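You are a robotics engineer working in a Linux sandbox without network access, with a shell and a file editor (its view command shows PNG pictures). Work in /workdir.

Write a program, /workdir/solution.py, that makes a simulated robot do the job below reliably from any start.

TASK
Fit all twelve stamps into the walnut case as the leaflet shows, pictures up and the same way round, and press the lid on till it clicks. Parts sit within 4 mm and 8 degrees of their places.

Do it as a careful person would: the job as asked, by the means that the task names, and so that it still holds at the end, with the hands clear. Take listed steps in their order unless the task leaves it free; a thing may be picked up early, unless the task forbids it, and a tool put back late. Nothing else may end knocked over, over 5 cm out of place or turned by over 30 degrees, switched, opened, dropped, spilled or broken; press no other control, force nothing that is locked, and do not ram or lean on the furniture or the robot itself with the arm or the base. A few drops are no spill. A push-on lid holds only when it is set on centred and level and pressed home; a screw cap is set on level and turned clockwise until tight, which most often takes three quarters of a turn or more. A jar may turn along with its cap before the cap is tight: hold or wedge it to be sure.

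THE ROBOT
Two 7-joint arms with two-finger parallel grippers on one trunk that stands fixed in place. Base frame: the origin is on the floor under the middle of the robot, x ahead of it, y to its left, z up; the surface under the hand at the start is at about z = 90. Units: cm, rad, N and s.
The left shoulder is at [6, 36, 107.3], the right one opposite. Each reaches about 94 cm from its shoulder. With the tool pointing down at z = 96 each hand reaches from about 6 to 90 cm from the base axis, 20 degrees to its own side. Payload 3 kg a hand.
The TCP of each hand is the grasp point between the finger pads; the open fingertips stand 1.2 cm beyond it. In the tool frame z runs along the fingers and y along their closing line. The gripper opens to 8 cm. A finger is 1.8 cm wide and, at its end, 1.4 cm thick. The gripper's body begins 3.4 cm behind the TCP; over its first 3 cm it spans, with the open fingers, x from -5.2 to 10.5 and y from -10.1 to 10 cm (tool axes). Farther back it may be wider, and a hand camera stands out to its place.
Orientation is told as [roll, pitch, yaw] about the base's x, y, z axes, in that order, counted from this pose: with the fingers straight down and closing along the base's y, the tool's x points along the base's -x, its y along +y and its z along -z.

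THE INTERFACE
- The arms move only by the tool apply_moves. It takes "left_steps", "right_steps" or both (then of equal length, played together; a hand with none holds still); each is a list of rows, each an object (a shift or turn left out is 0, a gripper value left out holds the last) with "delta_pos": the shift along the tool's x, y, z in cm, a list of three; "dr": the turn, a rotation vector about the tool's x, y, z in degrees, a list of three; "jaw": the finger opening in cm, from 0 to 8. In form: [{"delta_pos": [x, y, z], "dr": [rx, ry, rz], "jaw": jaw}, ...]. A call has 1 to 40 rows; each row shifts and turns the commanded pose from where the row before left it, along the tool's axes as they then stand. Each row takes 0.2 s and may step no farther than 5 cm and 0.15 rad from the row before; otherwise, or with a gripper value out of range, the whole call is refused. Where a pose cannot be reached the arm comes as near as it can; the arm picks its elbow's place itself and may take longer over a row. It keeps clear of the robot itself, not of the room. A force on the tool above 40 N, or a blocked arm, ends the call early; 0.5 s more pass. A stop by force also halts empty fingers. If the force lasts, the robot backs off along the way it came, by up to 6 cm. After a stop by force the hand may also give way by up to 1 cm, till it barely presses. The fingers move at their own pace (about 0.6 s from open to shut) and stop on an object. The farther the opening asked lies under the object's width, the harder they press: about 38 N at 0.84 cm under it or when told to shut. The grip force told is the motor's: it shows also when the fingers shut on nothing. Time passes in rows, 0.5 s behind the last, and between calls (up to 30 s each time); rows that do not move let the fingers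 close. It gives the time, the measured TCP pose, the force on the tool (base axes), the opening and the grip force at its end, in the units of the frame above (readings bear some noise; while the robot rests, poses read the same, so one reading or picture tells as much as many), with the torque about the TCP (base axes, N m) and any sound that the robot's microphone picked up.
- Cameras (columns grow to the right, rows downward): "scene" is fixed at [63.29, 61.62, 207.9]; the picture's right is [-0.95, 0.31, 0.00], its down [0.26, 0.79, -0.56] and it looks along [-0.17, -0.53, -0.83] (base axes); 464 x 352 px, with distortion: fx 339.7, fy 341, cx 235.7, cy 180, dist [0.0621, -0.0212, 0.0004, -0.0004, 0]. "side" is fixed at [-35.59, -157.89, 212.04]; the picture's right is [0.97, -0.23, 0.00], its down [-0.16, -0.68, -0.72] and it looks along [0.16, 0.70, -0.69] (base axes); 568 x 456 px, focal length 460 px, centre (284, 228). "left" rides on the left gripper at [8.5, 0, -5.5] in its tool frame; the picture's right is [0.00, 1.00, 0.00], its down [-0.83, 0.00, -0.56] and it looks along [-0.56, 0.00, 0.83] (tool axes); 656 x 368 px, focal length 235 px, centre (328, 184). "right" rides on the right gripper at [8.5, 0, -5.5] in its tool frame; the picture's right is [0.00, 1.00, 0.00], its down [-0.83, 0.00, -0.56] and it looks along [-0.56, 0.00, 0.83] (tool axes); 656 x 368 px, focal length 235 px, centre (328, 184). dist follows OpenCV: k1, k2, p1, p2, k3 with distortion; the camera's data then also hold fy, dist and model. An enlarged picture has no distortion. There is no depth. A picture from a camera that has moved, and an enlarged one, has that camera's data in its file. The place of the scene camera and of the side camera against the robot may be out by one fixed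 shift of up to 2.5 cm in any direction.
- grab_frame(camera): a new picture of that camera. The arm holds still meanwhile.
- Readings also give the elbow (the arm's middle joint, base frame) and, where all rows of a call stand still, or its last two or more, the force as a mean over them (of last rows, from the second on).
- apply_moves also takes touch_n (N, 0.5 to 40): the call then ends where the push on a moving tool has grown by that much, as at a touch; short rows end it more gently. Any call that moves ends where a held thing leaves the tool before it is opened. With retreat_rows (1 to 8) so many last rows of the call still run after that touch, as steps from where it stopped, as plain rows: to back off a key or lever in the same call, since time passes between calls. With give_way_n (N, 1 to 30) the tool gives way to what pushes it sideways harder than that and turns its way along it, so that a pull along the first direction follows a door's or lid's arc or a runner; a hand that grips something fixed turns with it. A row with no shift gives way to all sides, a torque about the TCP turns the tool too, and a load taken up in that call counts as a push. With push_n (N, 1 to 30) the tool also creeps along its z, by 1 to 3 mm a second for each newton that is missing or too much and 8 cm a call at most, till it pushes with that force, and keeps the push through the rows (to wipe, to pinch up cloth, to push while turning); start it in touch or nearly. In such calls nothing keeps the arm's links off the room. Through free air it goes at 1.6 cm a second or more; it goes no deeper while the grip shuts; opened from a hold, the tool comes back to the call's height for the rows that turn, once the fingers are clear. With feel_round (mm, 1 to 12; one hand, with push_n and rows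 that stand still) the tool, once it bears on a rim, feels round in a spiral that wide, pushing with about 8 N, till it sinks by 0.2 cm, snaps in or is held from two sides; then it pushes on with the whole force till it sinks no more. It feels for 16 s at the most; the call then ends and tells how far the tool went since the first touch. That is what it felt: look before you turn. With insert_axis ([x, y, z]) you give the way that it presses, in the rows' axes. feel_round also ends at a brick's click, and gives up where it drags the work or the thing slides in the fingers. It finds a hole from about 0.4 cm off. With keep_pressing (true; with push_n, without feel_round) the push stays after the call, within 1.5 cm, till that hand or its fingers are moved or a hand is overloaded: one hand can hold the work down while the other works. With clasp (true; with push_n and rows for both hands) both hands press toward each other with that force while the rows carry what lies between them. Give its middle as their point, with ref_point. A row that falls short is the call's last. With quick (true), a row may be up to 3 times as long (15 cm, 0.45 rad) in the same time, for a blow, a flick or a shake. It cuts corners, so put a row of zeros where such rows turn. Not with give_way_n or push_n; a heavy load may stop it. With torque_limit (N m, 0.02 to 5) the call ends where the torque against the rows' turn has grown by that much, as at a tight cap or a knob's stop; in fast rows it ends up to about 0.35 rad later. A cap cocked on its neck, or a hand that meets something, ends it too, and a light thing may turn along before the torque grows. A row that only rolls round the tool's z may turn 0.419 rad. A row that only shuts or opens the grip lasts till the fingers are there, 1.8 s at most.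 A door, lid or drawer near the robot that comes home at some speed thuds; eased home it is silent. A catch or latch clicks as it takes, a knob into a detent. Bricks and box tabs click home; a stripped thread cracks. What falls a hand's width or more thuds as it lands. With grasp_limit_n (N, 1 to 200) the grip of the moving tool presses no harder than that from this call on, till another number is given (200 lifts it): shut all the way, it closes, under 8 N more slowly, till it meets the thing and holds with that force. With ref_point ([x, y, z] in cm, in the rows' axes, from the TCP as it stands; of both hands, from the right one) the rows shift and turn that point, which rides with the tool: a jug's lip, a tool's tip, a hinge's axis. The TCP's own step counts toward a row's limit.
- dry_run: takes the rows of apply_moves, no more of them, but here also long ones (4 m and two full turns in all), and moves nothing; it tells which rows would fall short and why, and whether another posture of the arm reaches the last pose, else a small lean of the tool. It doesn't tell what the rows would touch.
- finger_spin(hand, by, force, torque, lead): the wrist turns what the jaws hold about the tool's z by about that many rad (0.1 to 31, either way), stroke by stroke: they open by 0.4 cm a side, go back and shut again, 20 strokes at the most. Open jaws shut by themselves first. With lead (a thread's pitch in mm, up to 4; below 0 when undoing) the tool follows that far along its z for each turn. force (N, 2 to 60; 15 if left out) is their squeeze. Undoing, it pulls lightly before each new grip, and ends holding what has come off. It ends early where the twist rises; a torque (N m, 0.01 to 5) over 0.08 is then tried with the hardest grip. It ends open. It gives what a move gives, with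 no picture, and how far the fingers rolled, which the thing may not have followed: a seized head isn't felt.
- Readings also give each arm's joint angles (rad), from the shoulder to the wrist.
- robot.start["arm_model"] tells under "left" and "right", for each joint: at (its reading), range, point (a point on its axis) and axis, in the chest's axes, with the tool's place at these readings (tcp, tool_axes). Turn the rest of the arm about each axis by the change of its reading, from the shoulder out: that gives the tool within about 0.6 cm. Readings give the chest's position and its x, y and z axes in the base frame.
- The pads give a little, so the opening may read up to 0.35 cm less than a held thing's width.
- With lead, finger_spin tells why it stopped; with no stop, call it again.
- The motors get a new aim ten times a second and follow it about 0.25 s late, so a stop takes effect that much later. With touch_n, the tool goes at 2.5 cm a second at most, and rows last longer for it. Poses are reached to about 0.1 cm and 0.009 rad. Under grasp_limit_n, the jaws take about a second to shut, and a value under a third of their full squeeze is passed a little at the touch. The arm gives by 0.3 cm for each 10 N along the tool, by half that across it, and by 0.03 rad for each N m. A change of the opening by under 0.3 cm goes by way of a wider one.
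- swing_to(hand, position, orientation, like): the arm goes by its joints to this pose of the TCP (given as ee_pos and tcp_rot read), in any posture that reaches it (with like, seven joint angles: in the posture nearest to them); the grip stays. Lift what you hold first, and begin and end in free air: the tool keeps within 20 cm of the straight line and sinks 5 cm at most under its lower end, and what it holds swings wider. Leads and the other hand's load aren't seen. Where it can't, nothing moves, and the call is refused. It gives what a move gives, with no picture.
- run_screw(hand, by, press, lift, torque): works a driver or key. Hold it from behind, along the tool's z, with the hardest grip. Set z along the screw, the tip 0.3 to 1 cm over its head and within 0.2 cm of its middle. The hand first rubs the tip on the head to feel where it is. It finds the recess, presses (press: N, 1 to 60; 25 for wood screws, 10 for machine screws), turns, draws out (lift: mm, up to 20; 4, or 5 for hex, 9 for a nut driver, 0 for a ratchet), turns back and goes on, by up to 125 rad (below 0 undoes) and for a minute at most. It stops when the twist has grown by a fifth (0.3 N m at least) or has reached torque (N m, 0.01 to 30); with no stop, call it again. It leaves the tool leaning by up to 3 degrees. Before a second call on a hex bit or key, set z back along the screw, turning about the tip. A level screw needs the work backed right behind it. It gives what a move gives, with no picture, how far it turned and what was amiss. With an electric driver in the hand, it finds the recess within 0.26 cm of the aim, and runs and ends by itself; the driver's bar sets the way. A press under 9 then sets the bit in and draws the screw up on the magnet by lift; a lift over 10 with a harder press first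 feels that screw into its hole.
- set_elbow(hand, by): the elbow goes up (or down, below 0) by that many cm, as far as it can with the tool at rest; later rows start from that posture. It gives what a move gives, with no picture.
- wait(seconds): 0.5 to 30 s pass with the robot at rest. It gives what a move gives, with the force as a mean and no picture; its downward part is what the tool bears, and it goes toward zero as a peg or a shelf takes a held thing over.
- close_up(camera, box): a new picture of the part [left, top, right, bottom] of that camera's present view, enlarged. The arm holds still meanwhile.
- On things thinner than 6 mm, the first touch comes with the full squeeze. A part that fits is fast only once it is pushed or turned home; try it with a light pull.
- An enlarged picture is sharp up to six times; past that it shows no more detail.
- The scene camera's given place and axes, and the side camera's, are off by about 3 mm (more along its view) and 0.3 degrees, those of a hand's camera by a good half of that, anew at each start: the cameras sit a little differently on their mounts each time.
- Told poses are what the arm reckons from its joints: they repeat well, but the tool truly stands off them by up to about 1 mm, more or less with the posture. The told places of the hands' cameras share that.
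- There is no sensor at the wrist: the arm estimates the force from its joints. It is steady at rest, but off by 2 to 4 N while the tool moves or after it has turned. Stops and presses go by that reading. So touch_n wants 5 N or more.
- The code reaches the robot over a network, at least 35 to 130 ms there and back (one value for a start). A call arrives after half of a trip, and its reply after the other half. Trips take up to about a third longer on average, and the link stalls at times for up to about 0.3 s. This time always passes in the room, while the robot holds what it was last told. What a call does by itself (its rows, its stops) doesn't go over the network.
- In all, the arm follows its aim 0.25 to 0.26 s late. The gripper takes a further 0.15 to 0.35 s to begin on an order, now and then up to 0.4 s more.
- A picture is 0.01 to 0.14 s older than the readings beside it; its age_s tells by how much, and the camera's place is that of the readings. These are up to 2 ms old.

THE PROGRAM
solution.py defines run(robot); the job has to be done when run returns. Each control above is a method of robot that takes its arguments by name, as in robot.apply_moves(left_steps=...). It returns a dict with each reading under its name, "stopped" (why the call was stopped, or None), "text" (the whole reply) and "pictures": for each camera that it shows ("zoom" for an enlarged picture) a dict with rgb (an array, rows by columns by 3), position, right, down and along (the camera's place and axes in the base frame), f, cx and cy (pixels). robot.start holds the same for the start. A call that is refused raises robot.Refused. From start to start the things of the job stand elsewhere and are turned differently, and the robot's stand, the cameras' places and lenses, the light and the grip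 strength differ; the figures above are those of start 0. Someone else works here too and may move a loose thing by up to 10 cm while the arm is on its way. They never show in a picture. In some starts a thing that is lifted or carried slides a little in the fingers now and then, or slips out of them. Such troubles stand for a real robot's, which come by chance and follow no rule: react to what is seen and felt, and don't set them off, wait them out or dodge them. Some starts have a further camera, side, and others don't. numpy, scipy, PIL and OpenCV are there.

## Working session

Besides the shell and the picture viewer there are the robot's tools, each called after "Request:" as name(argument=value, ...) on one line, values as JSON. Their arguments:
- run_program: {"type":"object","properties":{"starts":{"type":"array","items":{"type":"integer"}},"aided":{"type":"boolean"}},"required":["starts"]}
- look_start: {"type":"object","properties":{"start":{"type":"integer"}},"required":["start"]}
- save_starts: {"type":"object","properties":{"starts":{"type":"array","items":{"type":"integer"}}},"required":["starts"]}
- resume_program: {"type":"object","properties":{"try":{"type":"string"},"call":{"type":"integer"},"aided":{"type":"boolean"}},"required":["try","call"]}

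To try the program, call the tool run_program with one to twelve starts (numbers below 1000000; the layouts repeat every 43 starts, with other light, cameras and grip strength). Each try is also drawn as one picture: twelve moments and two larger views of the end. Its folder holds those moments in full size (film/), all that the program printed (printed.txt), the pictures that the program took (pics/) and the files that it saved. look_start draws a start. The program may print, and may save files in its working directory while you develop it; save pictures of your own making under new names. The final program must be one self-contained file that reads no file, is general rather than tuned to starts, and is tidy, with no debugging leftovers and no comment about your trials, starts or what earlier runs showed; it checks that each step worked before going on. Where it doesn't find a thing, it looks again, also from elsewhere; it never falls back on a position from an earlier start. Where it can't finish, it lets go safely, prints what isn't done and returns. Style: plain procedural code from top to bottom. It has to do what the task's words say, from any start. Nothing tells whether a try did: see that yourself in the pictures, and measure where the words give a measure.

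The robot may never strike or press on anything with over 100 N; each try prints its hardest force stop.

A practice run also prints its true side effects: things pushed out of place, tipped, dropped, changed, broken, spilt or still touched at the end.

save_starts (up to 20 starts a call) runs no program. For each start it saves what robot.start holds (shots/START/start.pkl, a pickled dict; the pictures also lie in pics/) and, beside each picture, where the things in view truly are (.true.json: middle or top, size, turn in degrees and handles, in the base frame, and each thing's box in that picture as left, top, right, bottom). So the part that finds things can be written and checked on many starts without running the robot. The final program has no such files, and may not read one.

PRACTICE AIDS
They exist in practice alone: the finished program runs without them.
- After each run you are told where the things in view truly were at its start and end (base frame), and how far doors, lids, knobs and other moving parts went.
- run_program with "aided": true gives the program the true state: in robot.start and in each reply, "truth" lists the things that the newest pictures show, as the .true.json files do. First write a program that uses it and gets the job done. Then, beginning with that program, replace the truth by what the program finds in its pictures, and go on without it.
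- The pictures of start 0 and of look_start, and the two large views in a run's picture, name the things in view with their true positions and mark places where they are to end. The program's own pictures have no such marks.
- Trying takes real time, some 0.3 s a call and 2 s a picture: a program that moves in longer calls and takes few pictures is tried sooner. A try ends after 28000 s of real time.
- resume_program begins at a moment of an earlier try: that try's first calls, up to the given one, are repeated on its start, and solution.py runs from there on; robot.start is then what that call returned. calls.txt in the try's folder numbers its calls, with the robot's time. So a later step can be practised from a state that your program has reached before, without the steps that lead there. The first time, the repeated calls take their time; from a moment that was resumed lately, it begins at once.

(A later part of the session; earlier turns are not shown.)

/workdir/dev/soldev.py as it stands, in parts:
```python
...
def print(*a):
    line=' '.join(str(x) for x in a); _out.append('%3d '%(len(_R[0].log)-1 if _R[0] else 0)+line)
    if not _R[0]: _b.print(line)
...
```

Request:
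run_program(starts=[30106,30668,31241,31802,32363,32923,33484,34014,34579,35157,35719,36271])

```text
start 30106: the program ran to its end; ended at 428 s after 268 calls; force stops 0; side effects: none; picture: runs/037_start30106/film.png
truly, at the start (base frame, cm): walnut stamp case middle [75.3, 15.5, 91.0], turned -87.0 degrees; house stamp middle [59.1, 0.8, 91.3], turned 69.0 degrees; bird stamp middle [61.3, 18.5, 91.3], turned -47.0 degrees; leaf stamp middle [93.5, 43.9, 91.3], turned 18.0 degrees; toadstool stamp middle [72.9, 33.2, 91.3], turned 94.0 degrees; cat stamp middle [77.8, 40.6, 91.3], turned -26.0 degrees; tree stamp middle [60.4, -23.1, 91.3], turned -128.0 degrees; heart stamp middle [66.7, 2.4, 91.3], turned 3.0 degrees; star stamp middle [75.7, -4.8, 91.3], turned -113.0 degrees; flower stamp middle [64.1, 26.2, 91.3], turned 148.0 degrees; cup stamp middle [64.0, 44.7, 91.3], turned 90.0 degrees; apple stamp middle [57.0, 25.3, 91.3], turned -84.0 degrees; cloud stamp middle [61.2, 11.4, 91.3], turned -6.0 degrees; stamp case lid middle [75.3, -25.7, 92.2], turned -126.0 degrees
truly, at the end (base frame, cm): walnut stamp case middle [75.8, 15.7, 91.0], turned -87.0 degrees; house stamp middle [78.6, 20.9, 91.9], turned -87.0 degrees; bird stamp middle [78.9, 16.0, 91.9], turned -87.0 degrees; leaf stamp middle [80.1, 10.9, 91.9], turned -87.0 degrees; toadstool stamp middle [77.1, 12.6, 91.9], turned -87.0 degrees; cat stamp middle [77.3, 9.7, 91.9], turned -87.0 degrees; tree stamp middle [73.5, 22.6, 91.9], turned -87.0 degrees; heart stamp middle [75.7, 19.8, 91.9], turned -87.0 degrees; star stamp middle [75.9, 15.7, 91.9], turned -87.0 degrees; flower stamp middle [72.7, 19.6, 91.9], turned -87.0 degrees; cup stamp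 middle [73.0, 14.7, 91.9], turned -87.0 degrees; apple stamp middle [74.4, 9.5, 91.9], turned -87.0 degrees; cloud stamp middle [72.2, 9.6, 91.9], turned -87.0 degrees; stamp case lid middle [75.8, 15.7, 93.6], turned -87.0 degrees; ink refill middle [75.0, -59.0, 96.7], turned -90.0 degrees; trim ring middle [75.0, -53.0, 94.0], turned -90.0 degrees
All twelve stamps are in their places and the lid has clicked.

start 30668: the program ran to its end; ended at 427 s after 255 calls; force stops 0; side effects: none; picture: runs/037_start30668/film.png
truly, at the start (base frame, cm): walnut stamp case middle [76.9, -7.4, 91.0], turned -79.0 degrees; house stamp middle [68.6, -49.3, 91.3], turned -148.0 degrees; bird stamp middle [64.8, -28.1, 91.3], turned 120.0 degrees; leaf stamp middle [78.8, 7.5, 91.3], turned 25.0 degrees; toadstool stamp middle [63.6, 5.0, 91.3], turned -170.0 degrees; cat stamp middle [75.1, 16.1, 91.3], turned 32.0 degrees; tree stamp middle [77.9, -34.2, 91.3], turned 79.0 degrees; heart stamp middle [62.9, -17.4, 91.3], turned -101.0 degrees; star stamp middle [67.1, -38.1, 91.3], turned 93.0 degrees; flower stamp middle [61.2, -10.1, 91.3], turned -75.0 degrees; cup stamp middle [67.3, 16.9, 91.3], turned 134.0 degrees; apple stamp middle [65.6, -3.0, 91.3], turned 92.0 degrees; cloud stamp middle [93.2, 24.8, 91.3], turned 127.0 degrees; stamp case lid middle [84.2, -47.8, 92.2], turned -91.0 degrees
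truly, at the end (base frame, cm): walnut stamp case middle [77.1, -7.2, 91.0], turned -80.0 degrees; house stamp middle [79.2, -1.6, 91.9], turned -80.0 degrees; bird stamp middle [80.1, -6.5, 91.9], turned -79.0 degrees; leaf stamp middle [82.0, -11.4, 91.9], turned -80.0 degrees; toadstool stamp middle [78.8, -10.0, 91.9], turned -79.0 degrees; cat stamp middle [79.4, -12.9, 91.9], turned -80.0 degrees; tree stamp middle [74.0, -0.5, 91.9], turned -80.0 degrees; heart stamp middle [76.5, -3.1, 91.9], turned -80.0 degrees; star stamp middle [77.3, -7.1, 91.9], turned -79.0 degrees; flower stamp middle [73.4, -3.6, 91.9], turned -80.0 degrees; cup stamp middle [74.4, -8.4, 91.9], turned -79.0 degrees; apple stamp middle [76.5, -13.4, 91.9], turned -80.0 degrees; cloud stamp middle [74.3, -13.6, 91.9], turned -80.0 degrees; stamp case lid middle [77.1, -7.2, 93.6], turned -80.0 degrees; pen barrel middle [75.0, -67.0, 95.5], turned -90.0 degrees; pen parts block middle [75.0, -73.0, 92.2], turned -90.0 degrees
truly, parts that move: left stock cupboard door turns from 0 (shut) to 108 (open) degrees: 0 at the start, 0 to 0 on the way, 0 at the end
All twelve stamps are in their places and the lid has clicked.

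start 31241: the program ran to its end; ended at 413 s after 237 calls; force stops 0; side effects: none; picture: runs/037_start31241/film.png
truly, at the start (base frame, cm): walnut stamp case middle [78.7, -2.2, 91.0], turned -97.0 degrees; house stamp middle [66.5, -13.9, 91.3], turned -36.0 degrees; bird stamp middle [80.7, -21.6, 91.3], turned -39.0 degrees; leaf stamp middle [59.7, 15.7, 91.3], turned 67.0 degrees; toadstool stamp middle [65.4, 6.3, 91.3], turned 85.0 degrees; cat stamp middle [80.7, 23.6, 91.3], turned -60.0 degrees; tree stamp middle [60.0, -25.1, 91.3], turned -14.0 degrees; heart stamp middle [69.0, -21.6, 91.3], turned 27.0 degrees; star stamp middle [68.5, -36.0, 91.3], turned -175.0 degrees; flower stamp middle [80.8, -37.9, 91.3], turned 179.0 degrees; cup stamp middle [78.0, 16.3, 91.3], turned 0.0 degrees; apple stamp middle [59.9, 7.9, 91.3], turned 57.0 degrees; cloud stamp middle [65.5, 19.9, 91.3], turned 164.0 degrees; stamp case lid middle [64.4, -52.7, 92.2], turned -93.0 degrees
truly, at the end (base frame, cm): walnut stamp case middle [78.8, -2.2, 91.0], turned -98.0 degrees; house stamp middle [82.5, 2.4, 91.9], turned -98.0 degrees; bird stamp middle [81.8, -2.6, 91.9], turned -98.0 degrees; leaf stamp middle [82.2, -7.8, 91.9], turned -98.0 degrees; toadstool stamp middle [79.5, -5.3, 91.9], turned -97.0 degrees; cat stamp middle [79.1, -8.4, 91.9], turned -98.0 degrees; tree stamp middle [77.8, 5.0, 91.9], turned -98.0 degrees; heart stamp middle [79.4, 1.9, 91.9], turned -98.0 degrees; star stamp middle [78.9, -2.3, 91.9], turned -97.0 degrees; flower stamp middle [76.5, 2.3, 91.9], turned -98.0 degrees; cup stamp middle [75.8, -2.6, 91.9], turned -97.0 degrees; apple stamp middle [76.2, -8.0, 91.9], turned -97.0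 degrees; cloud stamp middle [74.3, -7.6, 91.9], turned -98.0 degrees; stamp case lid middle [78.8, -2.2, 93.6], turned -98.0 degrees; pen barrel middle [75.0, -67.0, 95.5], turned -90.0 degrees; pen parts block middle [75.0, -73.0, 92.2], turned -90.0 degrees
truly, parts that move: left stock cupboard door turns from 0 (shut) to 108 (open) degrees: 0 at the start, 0 to 0 on the way, 0 at the end
All twelve stamps are in their places and the lid has clicked.

start 31802: the program ran to its end; ended at 637 s after 357 calls; force stops 0; side effects: none; picture: runs/037_start31802/film.png
truly, at the start (base frame, cm): walnut stamp case middle [78.3, -3.6, 91.0], turned -90.0 degrees; house stamp middle [79.2, -16.7, 91.3], turned -13.0 degrees; bird stamp middle [70.6, -20.5, 91.3], turned 163.0 degrees; leaf stamp middle [71.9, 21.8, 91.3], turned 1.0 degrees; toadstool stamp middle [60.3, 14.8, 91.3], turned 82.0 degrees; cat stamp middle [84.0, 24.9, 91.3], turned 58.0 degrees; tree stamp middle [82.6, -23.3, 91.3], turned 127.0 degrees; heart stamp middle [63.1, -28.6, 91.3], turned -87.0 degrees; star stamp middle [61.8, 0.0, 91.3], turned -81.0 degrees; flower stamp middle [82.0, -30.3, 91.3], turned 57.0 degrees; cup stamp middle [83.2, 11.4, 91.3], turned -140.0 degrees; apple stamp middle [59.4, -7.0, 91.3], turned -62.0 degrees; cloud stamp middle [61.0, 8.0, 91.3], turned -105.0 degrees; stamp case lid middle [76.8, -49.6, 92.2], turned -53.0 degrees
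truly, at the end (base frame, cm): walnut stamp case middle [78.5, -3.6, 91.0], turned -90.0 degrees; house stamp middle [81.5, 1.5, 91.9], turned -90.0 degrees; bird stamp middle [81.5, -3.4, 91.9], turned -90.0 degrees; leaf stamp middle [82.6, -8.6, 91.9], turned -90.0 degrees; toadstool stamp middle [79.6, -6.7, 91.9], turned -89.0 degrees; cat stamp middle [79.7, -9.6, 91.9], turned -90.0 degrees; tree stamp middle [76.4, 3.5, 91.9], turned -90.0 degrees; heart stamp middle [78.5, 0.5, 91.9], turned -89.0 degrees; star stamp middle [78.6, -3.6, 91.9], turned -90.0 degrees; flower stamp middle [75.5, 0.6, 91.9], turned -90.0 degrees; cup stamp middle [75.6, -4.4, 91.9], turned -90.0 degrees; apple stamp middle [76.7, -9.6, 91.9], turned -90.0 degrees; cloud stamp middle [74.6, -9.5, 91.9], turned -90.0 degrees; stamp case lid middle [78.5, -3.6, 93.6], turned -90.0 degrees; pen barrel middle [75.0, -67.0, 95.5], turned -90.0 degrees; ink refill middle [75.0, -79.0, 96.7], turned -90.0 degrees
truly, parts that move: left stock cupboard door turns from 0 (shut) to 108 (open) degrees: 0 at the start, 0 to 0 on the way, 0 at the end; right stock cupboard door turns from 0 (shut) to 108 (open) degrees: 0 at the start, 0 to 0 on the way, 0 at the end
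The heart has slipped out of the fingers.
The heart has slipped out of the fingers.
The cloud has slipped out of the fingers.
All twelve stamps are in their places and the lid has clicked.

start 32363: the program ran to its end; ended at 819 s after 446 calls; force stops 0; side effects: none; picture: runs/037_start32363/film.png
truly, at the start (base frame, cm): walnut stamp case middle [74.3, -6.8, 91.0], turned -74.0 degrees; house stamp middle [60.8, -22.2, 91.3], turned 179.0 degrees; bird stamp middle [80.4, -23.8, 91.3], turned 157.0 degrees; leaf stamp middle [61.6, -5.9, 91.3], turned 60.0 degrees; toadstool stamp middle [70.6, 25.7, 91.3], turned 106.0 degrees; cat stamp middle [80.6, 18.8, 91.3], turned -79.0 degrees; tree stamp middle [72.8, -30.5, 91.3], turned -91.0 degrees; heart stamp middle [68.3, -20.6, 91.3], turned 24.0 degrees; star stamp middle [82.7, -32.8, 91.3], turned 140.0 degrees; flower stamp middle [61.8, -16.1, 91.3], turned -83.0 degrees; cup stamp middle [69.3, 8.7, 91.3], turned 58.0 degrees; apple stamp middle [61.4, 19.4, 91.3], turned 41.0 degrees; cloud stamp middle [87.0, 26.3, 91.3], turned 164.0 degrees; stamp case lid middle [72.2, -48.9, 92.2], turned 73.0 degrees
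truly, at the end (base frame, cm): walnut stamp case middle [74.4, -6.5, 91.0], turned -75.0 degrees; house stamp middle [76.0, -0.8, 91.9], turned -75.0 degrees; bird stamp middle [77.4, -5.6, 91.9], turned -75.0 degrees; leaf stamp middle [79.7, -10.3, 91.9], turned -75.0 degrees; toadstool stamp middle [76.3, -9.2, 91.9], turned -74.0 degrees; cat stamp middle [77.1, -12.1, 91.9], turned -74.0 degrees; tree stamp middle [70.7, -0.2, 91.9], turned -75.0 degrees; heart stamp middle [73.5, -2.5, 91.9], turned -75.0 degrees; star stamp middle [74.5, -6.5, 91.9], turned -75.0 degrees; flower stamp middle [70.5, -3.3, 91.9], turned -75.0 degrees; cup stamp middle [71.9, -8.0, 91.9], turned -75.0 degrees; apple stamp middle [74.3, -12.8, 91.9], turned -75.0 degrees; cloud stamp middle [72.3, -13.1, 91.9], turned -74.0 degrees; stamp case lid middle [74.4, -6.5, 93.6], turned 105.0 degrees; pen barrel middle [75.0, -67.0, 95.5], turned -90.0 degrees; pen parts block middle [75.0, -73.0, 92.2], turned -90.0 degrees
truly, parts that move: right stock cupboard door turns from 0 (shut) to 108 (open) degrees: 0 at the start, 0 to 0 on the way, 0 at the end; left stock cupboard door turns from 0 (shut) to 108 (open) degrees: 0 at the start, 0 to 0 on the way, 0 at the end
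The leaf has slipped out of the fingers.
The leaf has slipped out of the fingers.
The leaf has slipped out of the fingers.
All twelve stamps are in their places and the lid has clicked.

start 32923: the program ran to its end; ended at 453 s after 264 calls; force stops 0; side effects: none; picture: runs/037_start32923/film.png
truly, at the start (base frame, cm): walnut stamp case middle [71.8, -19.9, 91.0], turned -90.0 degrees; house stamp middle [66.0, -35.3, 91.3], turned 91.0 degrees; bird stamp middle [79.1, -43.1, 91.3], turned -72.0 degrees; leaf stamp middle [83.3, 4.9, 91.3], turned -52.0 degrees; toadstool stamp middle [55.2, 1.7, 91.3], turned 162.0 degrees; cat stamp middle [70.3, 11.8, 91.3], turned -3.0 degrees; tree stamp middle [56.1, -17.9, 91.3], turned 67.0 degrees; heart stamp middle [54.2, -12.2, 91.3], turned -49.0 degrees; star stamp middle [69.4, -67.2, 91.3], turned -154.0 degrees; flower stamp middle [60.8, -9.2, 91.3], turned -10.0 degrees; cup stamp middle [71.6, -2.0, 91.3], turned -98.0 degrees; apple stamp middle [78.4, -7.2, 91.3], turned 173.0 degrees; cloud stamp middle [61.9, -2.1, 91.3], turned 111.0 degrees; stamp case lid middle [63.3, -51.5, 92.2], turned 96.0 degrees
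truly, at the end (base frame, cm): walnut stamp case middle [71.9, -19.7, 91.0], turned -90.0 degrees; house stamp middle [75.0, -14.6, 91.9], turned -90.0 degrees; bird stamp middle [75.0, -19.6, 91.9], turned -90.0 degrees; leaf stamp middle [76.0, -24.8, 91.9], turned -90.0 degrees; toadstool stamp middle [73.0, -22.8, 91.9], turned -90.0 degrees; cat stamp middle [73.0, -25.8, 91.9], turned -90.0 degrees; tree stamp middle [70.0, -12.6, 91.9], turned -90.0 degrees; heart stamp middle [72.1, -15.6, 91.9], turned -90.0 degrees; star stamp middle [72.0, -19.7, 91.9], turned -91.0 degrees; flower stamp middle [69.0, -15.5, 91.9], turned -90.0 degrees; cup stamp middle [69.0, -20.5, 91.9], turned -90.0 degrees; apple stamp middle [70.1, -25.7, 91.9], turned -90.0 degrees; cloud stamp middle [68.0, -25.5, 91.9], turned -89.0 degrees; stamp case lid middle [71.9, -19.7, 93.6], turned 90.0 degrees; pen barrel middle [70.0, -82.0, 95.5], turned -90.0 degrees; pen parts block middle [70.0, -88.0, 92.2], turned -90.0 degrees
truly, parts that move: left stock cupboard door turns from 0 (shut) to 108 (open) degrees: 0 at the start, 0 to 0 on the way, 0 at the end
All twelve stamps are in their places and the lid has clicked.

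start 33484: the program ran to its end; ended at 398 s after 257 calls; force stops 0; side effects: none; picture: runs/037_start33484/film.png
truly, at the start (base frame, cm): walnut stamp case middle [68.6, 9.1, 91.0], turned 6.0 degrees; house stamp middle [63.7, -22.3, 91.3], turned 168.0 degrees; bird stamp middle [82.0, -29.6, 91.3], turned -42.0 degrees; leaf stamp middle [68.7, 24.1, 91.3], turned 113.0 degrees; toadstool stamp middle [57.9, 19.5, 91.3], turned 170.0 degrees; cat stamp middle [81.0, 22.1, 91.3], turned -171.0 degrees; tree stamp middle [84.7, -8.4, 91.3], turned 2.0 degrees; heart stamp middle [76.1, -3.9, 91.3], turned -160.0 degrees; star stamp middle [64.5, -3.3, 91.3], turned -63.0 degrees; flower stamp middle [73.0, -20.5, 91.3], turned -116.0 degrees; cup stamp middle [75.8, 29.2, 91.3], turned 89.0 degrees; apple stamp middle [70.0, 32.6, 91.3], turned -43.0 degrees; cloud stamp middle [84.5, 8.0, 91.3], turned -136.0 degrees; stamp case lid middle [68.4, -40.5, 92.2], turned 83.0 degrees; pen barrel middle [75.0, -57.0, 95.5], turned -90.0 degrees
truly, at the end (base frame, cm): walnut stamp case middle [68.7, 9.0, 91.0], turned 6.0 degrees; house stamp middle [74.0, 6.5, 91.9], turned -174.0 degrees; bird stamp middle [69.1, 6.0, 91.9], turned -174.0 degrees; leaf stamp middle [64.0, 4.5, 91.9], turned -175.0 degrees; toadstool stamp middle [65.7, 7.6, 91.9], turned -175.0 degrees; cat stamp middle [62.7, 7.3, 91.9], turned -174.0 degrees; tree stamp middle [75.5, 11.6, 91.9], turned -174.0 degrees; heart stamp middle [72.8, 9.3, 91.9], turned -175.0 degrees; star stamp middle [68.6, 8.9, 91.9], turned -175.0 degrees; flower stamp middle [72.5, 12.3, 91.9], turned -174.0 degrees; cup stamp middle [67.6, 11.8, 91.9], turned -174.0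 degrees; apple stamp middle [62.4, 10.2, 91.9], turned -174.0 degrees; cloud stamp middle [62.4, 12.3, 91.9], turned -174.0 degrees; stamp case lid middle [68.7, 9.0, 93.6], turned 6.0 degrees; ink refill middle [75.0, -69.0, 96.7], turned -90.0 degrees; trim ring middle [75.0, -63.0, 94.0], turned -90.0 degrees
All twelve stamps are in their places and the lid has clicked.

start 34014: the program ran to its end; ended at 448 s after 242 calls; force stops 0; side effects: none; picture: runs/037_start34014/film.png
truly, at the start (base frame, cm): walnut stamp case middle [76.0, 8.7, 91.0], turned -77.0 degrees; house stamp middle [80.8, -8.7, 91.3], turned 71.0 degrees; bird stamp middle [64.4, 16.3, 91.3], turned 15.0 degrees; leaf stamp middle [72.2, 35.6, 91.3], turned 119.0 degrees; toadstool stamp middle [74.2, 42.5, 91.3], turned 125.0 degrees; cat stamp middle [70.0, 26.3, 91.3], turned 35.0 degrees; tree stamp middle [63.1, -29.0, 91.3], turned -164.0 degrees; heart stamp middle [73.6, -5.4, 91.3], turned -103.0 degrees; star stamp middle [95.7, -18.9, 91.3], turned -161.0 degrees; flower stamp middle [66.9, -15.2, 91.3], turned -17.0 degrees; cup stamp middle [84.0, 40.1, 91.3], turned 49.0 degrees; apple stamp middle [58.4, 15.5, 91.3], turned 119.0 degrees; cloud stamp middle [61.4, 22.5, 91.3], turned 37.0 degrees; stamp case lid middle [82.5, -36.6, 92.2], turned -63.0 degrees
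truly, at the end (base frame, cm): walnut stamp case middle [76.2, 8.9, 91.0], turned -77.0 degrees; house stamp middle [78.1, 14.5, 91.9], turned -77.0 degrees; bird stamp middle [79.2, 9.7, 91.9], turned -77.0 degrees; leaf stamp middle [81.3, 4.8, 91.9], turned -77.0 degrees; toadstool stamp middle [78.0, 6.1, 91.9], turned -77.0 degrees; cat stamp middle [78.7, 3.2, 91.9], turned -77.0 degrees; tree stamp middle [72.8, 15.4, 91.9], turned -77.0 degrees; heart stamp middle [75.5, 12.8, 91.9], turned -79.0 degrees; star stamp middle [76.3, 8.9, 91.9], turned -77.0 degrees; flower stamp middle [72.5, 12.3, 91.9], turned -77.0 degrees; cup stamp middle [73.6, 7.5, 91.9], turned -77.0 degrees; apple stamp middle [75.8, 2.6, 91.9], turned -77.0 degrees; cloud stamp middle [73.7, 2.2, 91.9], turned -77.0 degrees; stamp case lid middle [76.2, 8.9, 93.6], turned -77.0 degrees; ink refill middle [75.0, -64.0, 96.7], turned -90.0 degrees; trim ring middle [75.0, -58.0, 94.0], turned -90.0 degrees
All twelve stamps are in their places and the lid has clicked.

start 34579: the program ran to its end; ended at 424 s after 246 calls; force stops 0; side effects: none; picture: runs/037_start34579/film.png
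truly, at the start (base frame, cm): walnut stamp case middle [79.9, 11.4, 91.0], turned -91.0 degrees; house stamp middle [64.3, -18.8, 91.3], turned 127.0 degrees; bird stamp middle [60.4, -1.6, 91.3], turned -13.0 degrees; leaf stamp middle [60.4, 36.7, 91.3], turned -103.0 degrees; toadstool stamp middle [80.4, 27.1, 91.3], turned -143.0 degrees; cat stamp middle [68.1, 30.5, 91.3], turned 178.0 degrees; tree stamp middle [69.5, -9.0, 91.3], turned 33.0 degrees; heart stamp middle [62.2, 4.7, 91.3], turned -73.0 degrees; star stamp middle [74.7, -19.3, 91.3], turned -109.0 degrees; flower stamp middle [74.1, 24.0, 91.3], turned -88.0 degrees; cup stamp middle [79.2, -7.1, 91.3], turned 83.0 degrees; apple stamp middle [67.6, 11.8, 91.3], turned -141.0 degrees; cloud stamp middle [89.4, 41.6, 91.3], turned 174.0 degrees; stamp case lid middle [94.3, -28.0, 92.2], turned -172.0 degrees
truly, at the end (base frame, cm): walnut stamp case middle [80.0, 11.4, 91.0], turned -91.0 degrees; house stamp middle [83.2, 16.4, 91.9], turned -91.0 degrees; bird stamp middle [83.1, 11.5, 91.9], turned -91.0 degrees; leaf stamp middle [84.0, 6.3, 91.9], turned -91.0 degrees; toadstool stamp middle [81.1, 8.3, 91.9], turned -90.0 degrees; cat stamp middle [81.1, 5.3, 91.9], turned -91.0 degrees; tree stamp middle [78.2, 18.5, 91.9], turned -91.0 degrees; heart stamp middle [80.2, 15.6, 91.9], turned -91.0 degrees; star stamp middle [80.1, 11.5, 91.9], turned -91.0 degrees; flower stamp middle [77.1, 15.6, 91.9], turned -91.0 degrees; cup stamp middle [77.1, 10.7, 91.9], turned -91.0 degrees; apple stamp middle [78.1, 5.4, 91.9], turned -92.0 degrees; cloud stamp middle [76.0, 5.6, 91.9], turned -91.0 degrees; stamp case lid middle [80.0, 11.4, 93.6], turned -91.0 degrees; ink refill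 middle [75.0, -64.0, 96.7], turned -90.0 degrees; trim ring middle [75.0, -58.0, 94.0], turned -90.0 degrees
All twelve stamps are in their places and the lid has clicked.

start 35157: the program ran to its end; ended at 532 s after 324 calls; force stops 0; side effects: none; picture: runs/037_start35157/film.png
truly, at the start (base frame, cm): walnut stamp case middle [75.0, -20.1, 91.0], turned -72.0 degrees; house stamp middle [92.7, -44.8, 91.3], turned 124.0 degrees; bird stamp middle [84.8, -39.0, 91.3], turned -81.0 degrees; leaf stamp middle [75.0, -2.9, 91.3], turned 112.0 degrees; toadstool stamp middle [84.0, -5.9, 91.3], turned 78.0 degrees; cat stamp middle [78.7, 8.1, 91.3], turned 24.0 degrees; tree stamp middle [77.5, -40.2, 91.3], turned 154.0 degrees; heart stamp middle [70.1, -42.1, 91.3], turned 30.0 degrees; star stamp middle [62.3, -31.3, 91.3], turned -126.0 degrees; flower stamp middle [68.1, -2.2, 91.3], turned 42.0 degrees; cup stamp middle [62.0, -16.4, 91.3], turned 66.0 degrees; apple stamp middle [62.3, -4.1, 91.3], turned 97.0 degrees; cloud stamp middle [83.1, 0.3, 91.3], turned -45.0 degrees; stamp case lid middle [70.2, -56.6, 92.2], turned -174.0 degrees
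truly, at the end (base frame, cm): walnut stamp case middle [75.1, -19.9, 91.0], turned -71.0 degrees; house stamp middle [76.4, -14.1, 91.9], turned -71.0 degrees; bird stamp middle [78.0, -18.8, 91.9], turned -71.0 degrees; leaf stamp middle [80.6, -23.4, 91.9], turned -71.0 degrees; toadstool stamp middle [77.2, -22.5, 91.9], turned -71.0 degrees; cat stamp middle [78.2, -25.3, 91.9], turned -71.0 degrees; tree stamp middle [71.0, -13.9, 91.9], turned -71.0 degrees; heart stamp middle [73.9, -16.0, 91.9], turned -71.0 degrees; star stamp middle [75.2, -19.8, 91.9], turned -71.0 degrees; flower stamp middle [71.0, -17.0, 91.9], turned -71.0 degrees; cup stamp middle [72.7, -21.6, 91.9], turned -71.0 degrees; apple stamp middle [75.4, -26.2, 91.9], turned -71.0 degrees; cloud stamp middle [73.3, -26.8, 91.9], turned -71.0 degrees; stamp case lid middle [75.1, -19.9, 93.6], turned -71.0 degrees; pen barrel middle [75.0, -77.0, 95.5], turned -90.0 degrees; pen parts block middle [75.0, -83.0, 92.2], turned -90.0 degrees
truly, parts that move: left stock cupboard door turns from 0 (shut) to 108 (open) degrees: 0 at the start, 0 to 0 on the way, 0 at the end
The leaf has slipped out of the fingers.
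The heart has slipped out of the fingers.
All twelve stamps are in their places and the lid has clicked.

start 35719: the program ran to its end; ended at 453 s after 251 calls; force stops 0; side effects: none; picture: runs/037_start35719/film.png
truly, at the start (base frame, cm): walnut stamp case middle [75.5, 3.5, 91.0], turned -90.0 degrees; house stamp middle [70.5, -14.8, 91.3], turned 104.0 degrees; bird stamp middle [64.0, 1.6, 91.3], turned 150.0 degrees; leaf stamp middle [83.1, 27.3, 91.3], turned 54.0 degrees; toadstool stamp middle [63.7, 22.8, 91.3], turned 144.0 degrees; cat stamp middle [70.3, 26.4, 91.3], turned -162.0 degrees; tree stamp middle [79.7, -19.1, 91.3], turned -38.0 degrees; heart stamp middle [62.1, -6.4, 91.3], turned 77.0 degrees; star stamp middle [68.8, -8.1, 91.3], turned 4.0 degrees; flower stamp middle [59.9, -16.0, 91.3], turned -179.0 degrees; cup stamp middle [95.7, 34.2, 91.3], turned 155.0 degrees; apple stamp middle [71.7, 18.1, 91.3], turned 153.0 degrees; cloud stamp middle [59.8, 16.1, 91.3], turned 115.0 degrees; stamp case lid middle [69.4, -40.2, 92.2], turned -94.0 degrees; pen barrel middle [75.0, -57.0, 95.5], turned -90.0 degrees; leaflet middle [100.6, 6.0, 103.3], turned -88.0 degrees
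truly, at the end (base frame, cm): walnut stamp case middle [75.7, 3.6, 91.0], turned -90.0 degrees; house stamp middle [78.7, 8.6, 91.9], turned -90.0 degrees; bird stamp middle [78.8, 3.7, 91.9], turned -90.0 degrees; leaf stamp middle [79.8, -1.4, 91.9], turned -90.0 degrees; toadstool stamp middle [76.8, 0.4, 91.9], turned -90.0 degrees; cat stamp middle [76.9, -2.5, 91.9], turned -90.0 degrees; tree stamp middle [73.7, 10.6, 91.9], turned -90.0 degrees; heart stamp middle [75.8, 7.7, 91.9], turned -90.0 degrees; star stamp middle [75.8, 3.5, 91.9], turned -90.0 degrees; flower stamp middle [72.8, 7.7, 91.9], turned -90.0 degrees; cup stamp middle [72.7, 2.8, 91.9], turned -90.0 degrees; apple stamp middle [73.9, -2.5, 91.9], turned -90.0 degrees; cloud stamp middle [71.7, -2.4, 91.9], turned -90.0 degrees; stamp case lid middle [75.7, 3.6, 93.6], turned -90.0 degrees; ink refill middle [75.0, -69.0, 96.7], turned -90.0 degrees; trim ring middle [75.0, -63.0, 94.0], turned -90.0 degrees
truly, parts that move: right stock cupboard door turns from 0 (shut) to 108 (open) degrees: 0 at the start, 0 to 0 on the way, 0 at the end
All twelve stamps are in their places and the lid has clicked.

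start 36271: the program ran to its end; ended at 554 s after 322 calls; force stops 0; side effects: none; picture: runs/037_start36271/film.png
truly, at the start (base frame, cm): walnut stamp case middle [78.6, -16.3, 91.0], turned 97.0 degrees; house stamp middle [63.2, -26.7, 91.3], turned 2.0 degrees; bird stamp middle [65.6, -8.3, 91.3], turned -179.0 degrees; leaf stamp middle [70.2, 25.9, 91.3], turned -63.0 degrees; toadstool stamp middle [85.1, 19.9, 91.3], turned -166.0 degrees; cat stamp middle [70.2, 10.2, 91.3], turned 24.0 degrees; tree stamp middle [58.9, -35.2, 91.3], turned -21.0 degrees; heart stamp middle [84.5, -35.9, 91.3], turned 68.0 degrees; star stamp middle [59.6, -20.1, 91.3], turned -89.0 degrees; flower stamp middle [59.4, 12.3, 91.3], turned 26.0 degrees; cup stamp middle [79.2, 6.8, 91.3], turned -163.0 degrees; apple stamp middle [92.2, 17.3, 91.3], turned -48.0 degrees; cloud stamp middle [75.9, -0.4, 91.3], turned 26.0 degrees; stamp case lid middle [71.3, -38.5, 92.2], turned 180.0 degrees
truly, at the end (base frame, cm): walnut stamp case middle [78.9, -16.2, 91.0], turned 97.0 degrees; house stamp middle [81.3, -10.9, 91.9], turned -83.0 degrees; bird stamp middle [81.9, -15.8, 91.9], turned -83.0 degrees; leaf stamp middle [83.6, -20.8, 91.9], turned -83.0 degrees; toadstool stamp middle [80.4, -19.2, 91.9], turned -83.0 degrees; cat stamp middle [80.8, -22.1, 91.9], turned -83.0 degrees; tree stamp middle [76.2, -9.4, 91.9], turned -83.0 degrees; heart stamp middle [78.4, -12.1, 91.9], turned -84.0 degrees; star stamp middle [79.0, -16.3, 91.9], turned -83.0 degrees; flower stamp middle [75.4, -12.5, 91.9], turned -83.0 degrees; cup stamp middle [76.2, -17.4, 91.9], turned -83.0 degrees; apple stamp middle [77.8, -22.3, 91.9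], turned -84.0 degrees; cloud stamp middle [75.7, -22.6, 91.9], turned -83.0 degrees; stamp case lid middle [78.9, -16.2, 93.6], turned 97.0 degrees; pen barrel middle [75.0, -67.0, 95.5], turned -90.0 degrees; ink refill middle [75.0, -79.0, 96.7], turned -90.0 degrees
truly, parts that move: left stock cupboard door turns from 0 (shut) to 108 (open) degrees: 0 at the start, 0 to 0 on the way, 0 at the end
The apple has slipped out of the fingers.
All twelve stamps are in their places and the lid has clicked.
```

```bash
cd /workdir; python3 - <<'E'
from PIL import Image, ImageDraw
import glob,os
fs=[f for f in sorted(glob.glob('runs/037_start32363/pics/*.png')) if 'zoom' not in f]
fs=[f for f in fs if 48<=int(os.path.basename(f)[:3])<=290]
print([os.path.basename(f)[:5] for f in fs])
W,w,h=1640,234,131
m=Image.new('RGB',(W,h*((len(fs)+6)//7)))
for k,f in enumerate(fs):
    i=Image.open(f).convert('RGB').resize((w,h)); ImageDraw.Draw(i).text((2,2),os.path.basename(f)[:5],fill=(0,0,255))
    m.paste(i,(w*(k%7),h*(k//7)))
m.save('/tmp/m.png'); print(m.size)
E
```

```text
['048_r', '055_r', '064_r', '078_r', '083_r', '089_r', '101_r', '103_r', '115_r', '119_r', '125_r', '136_r', '141_r', '146_r', '150_r', '157_r', '170_r', '175_r', '180_r', '193_l', '197_l', '203_l', '213_l', '218_l', '223_l', '234_r', '242_r', '247_r', '250_r', '258_r', '275_r', '279_r', '284_r', '288_r']
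(1640, 655)
```

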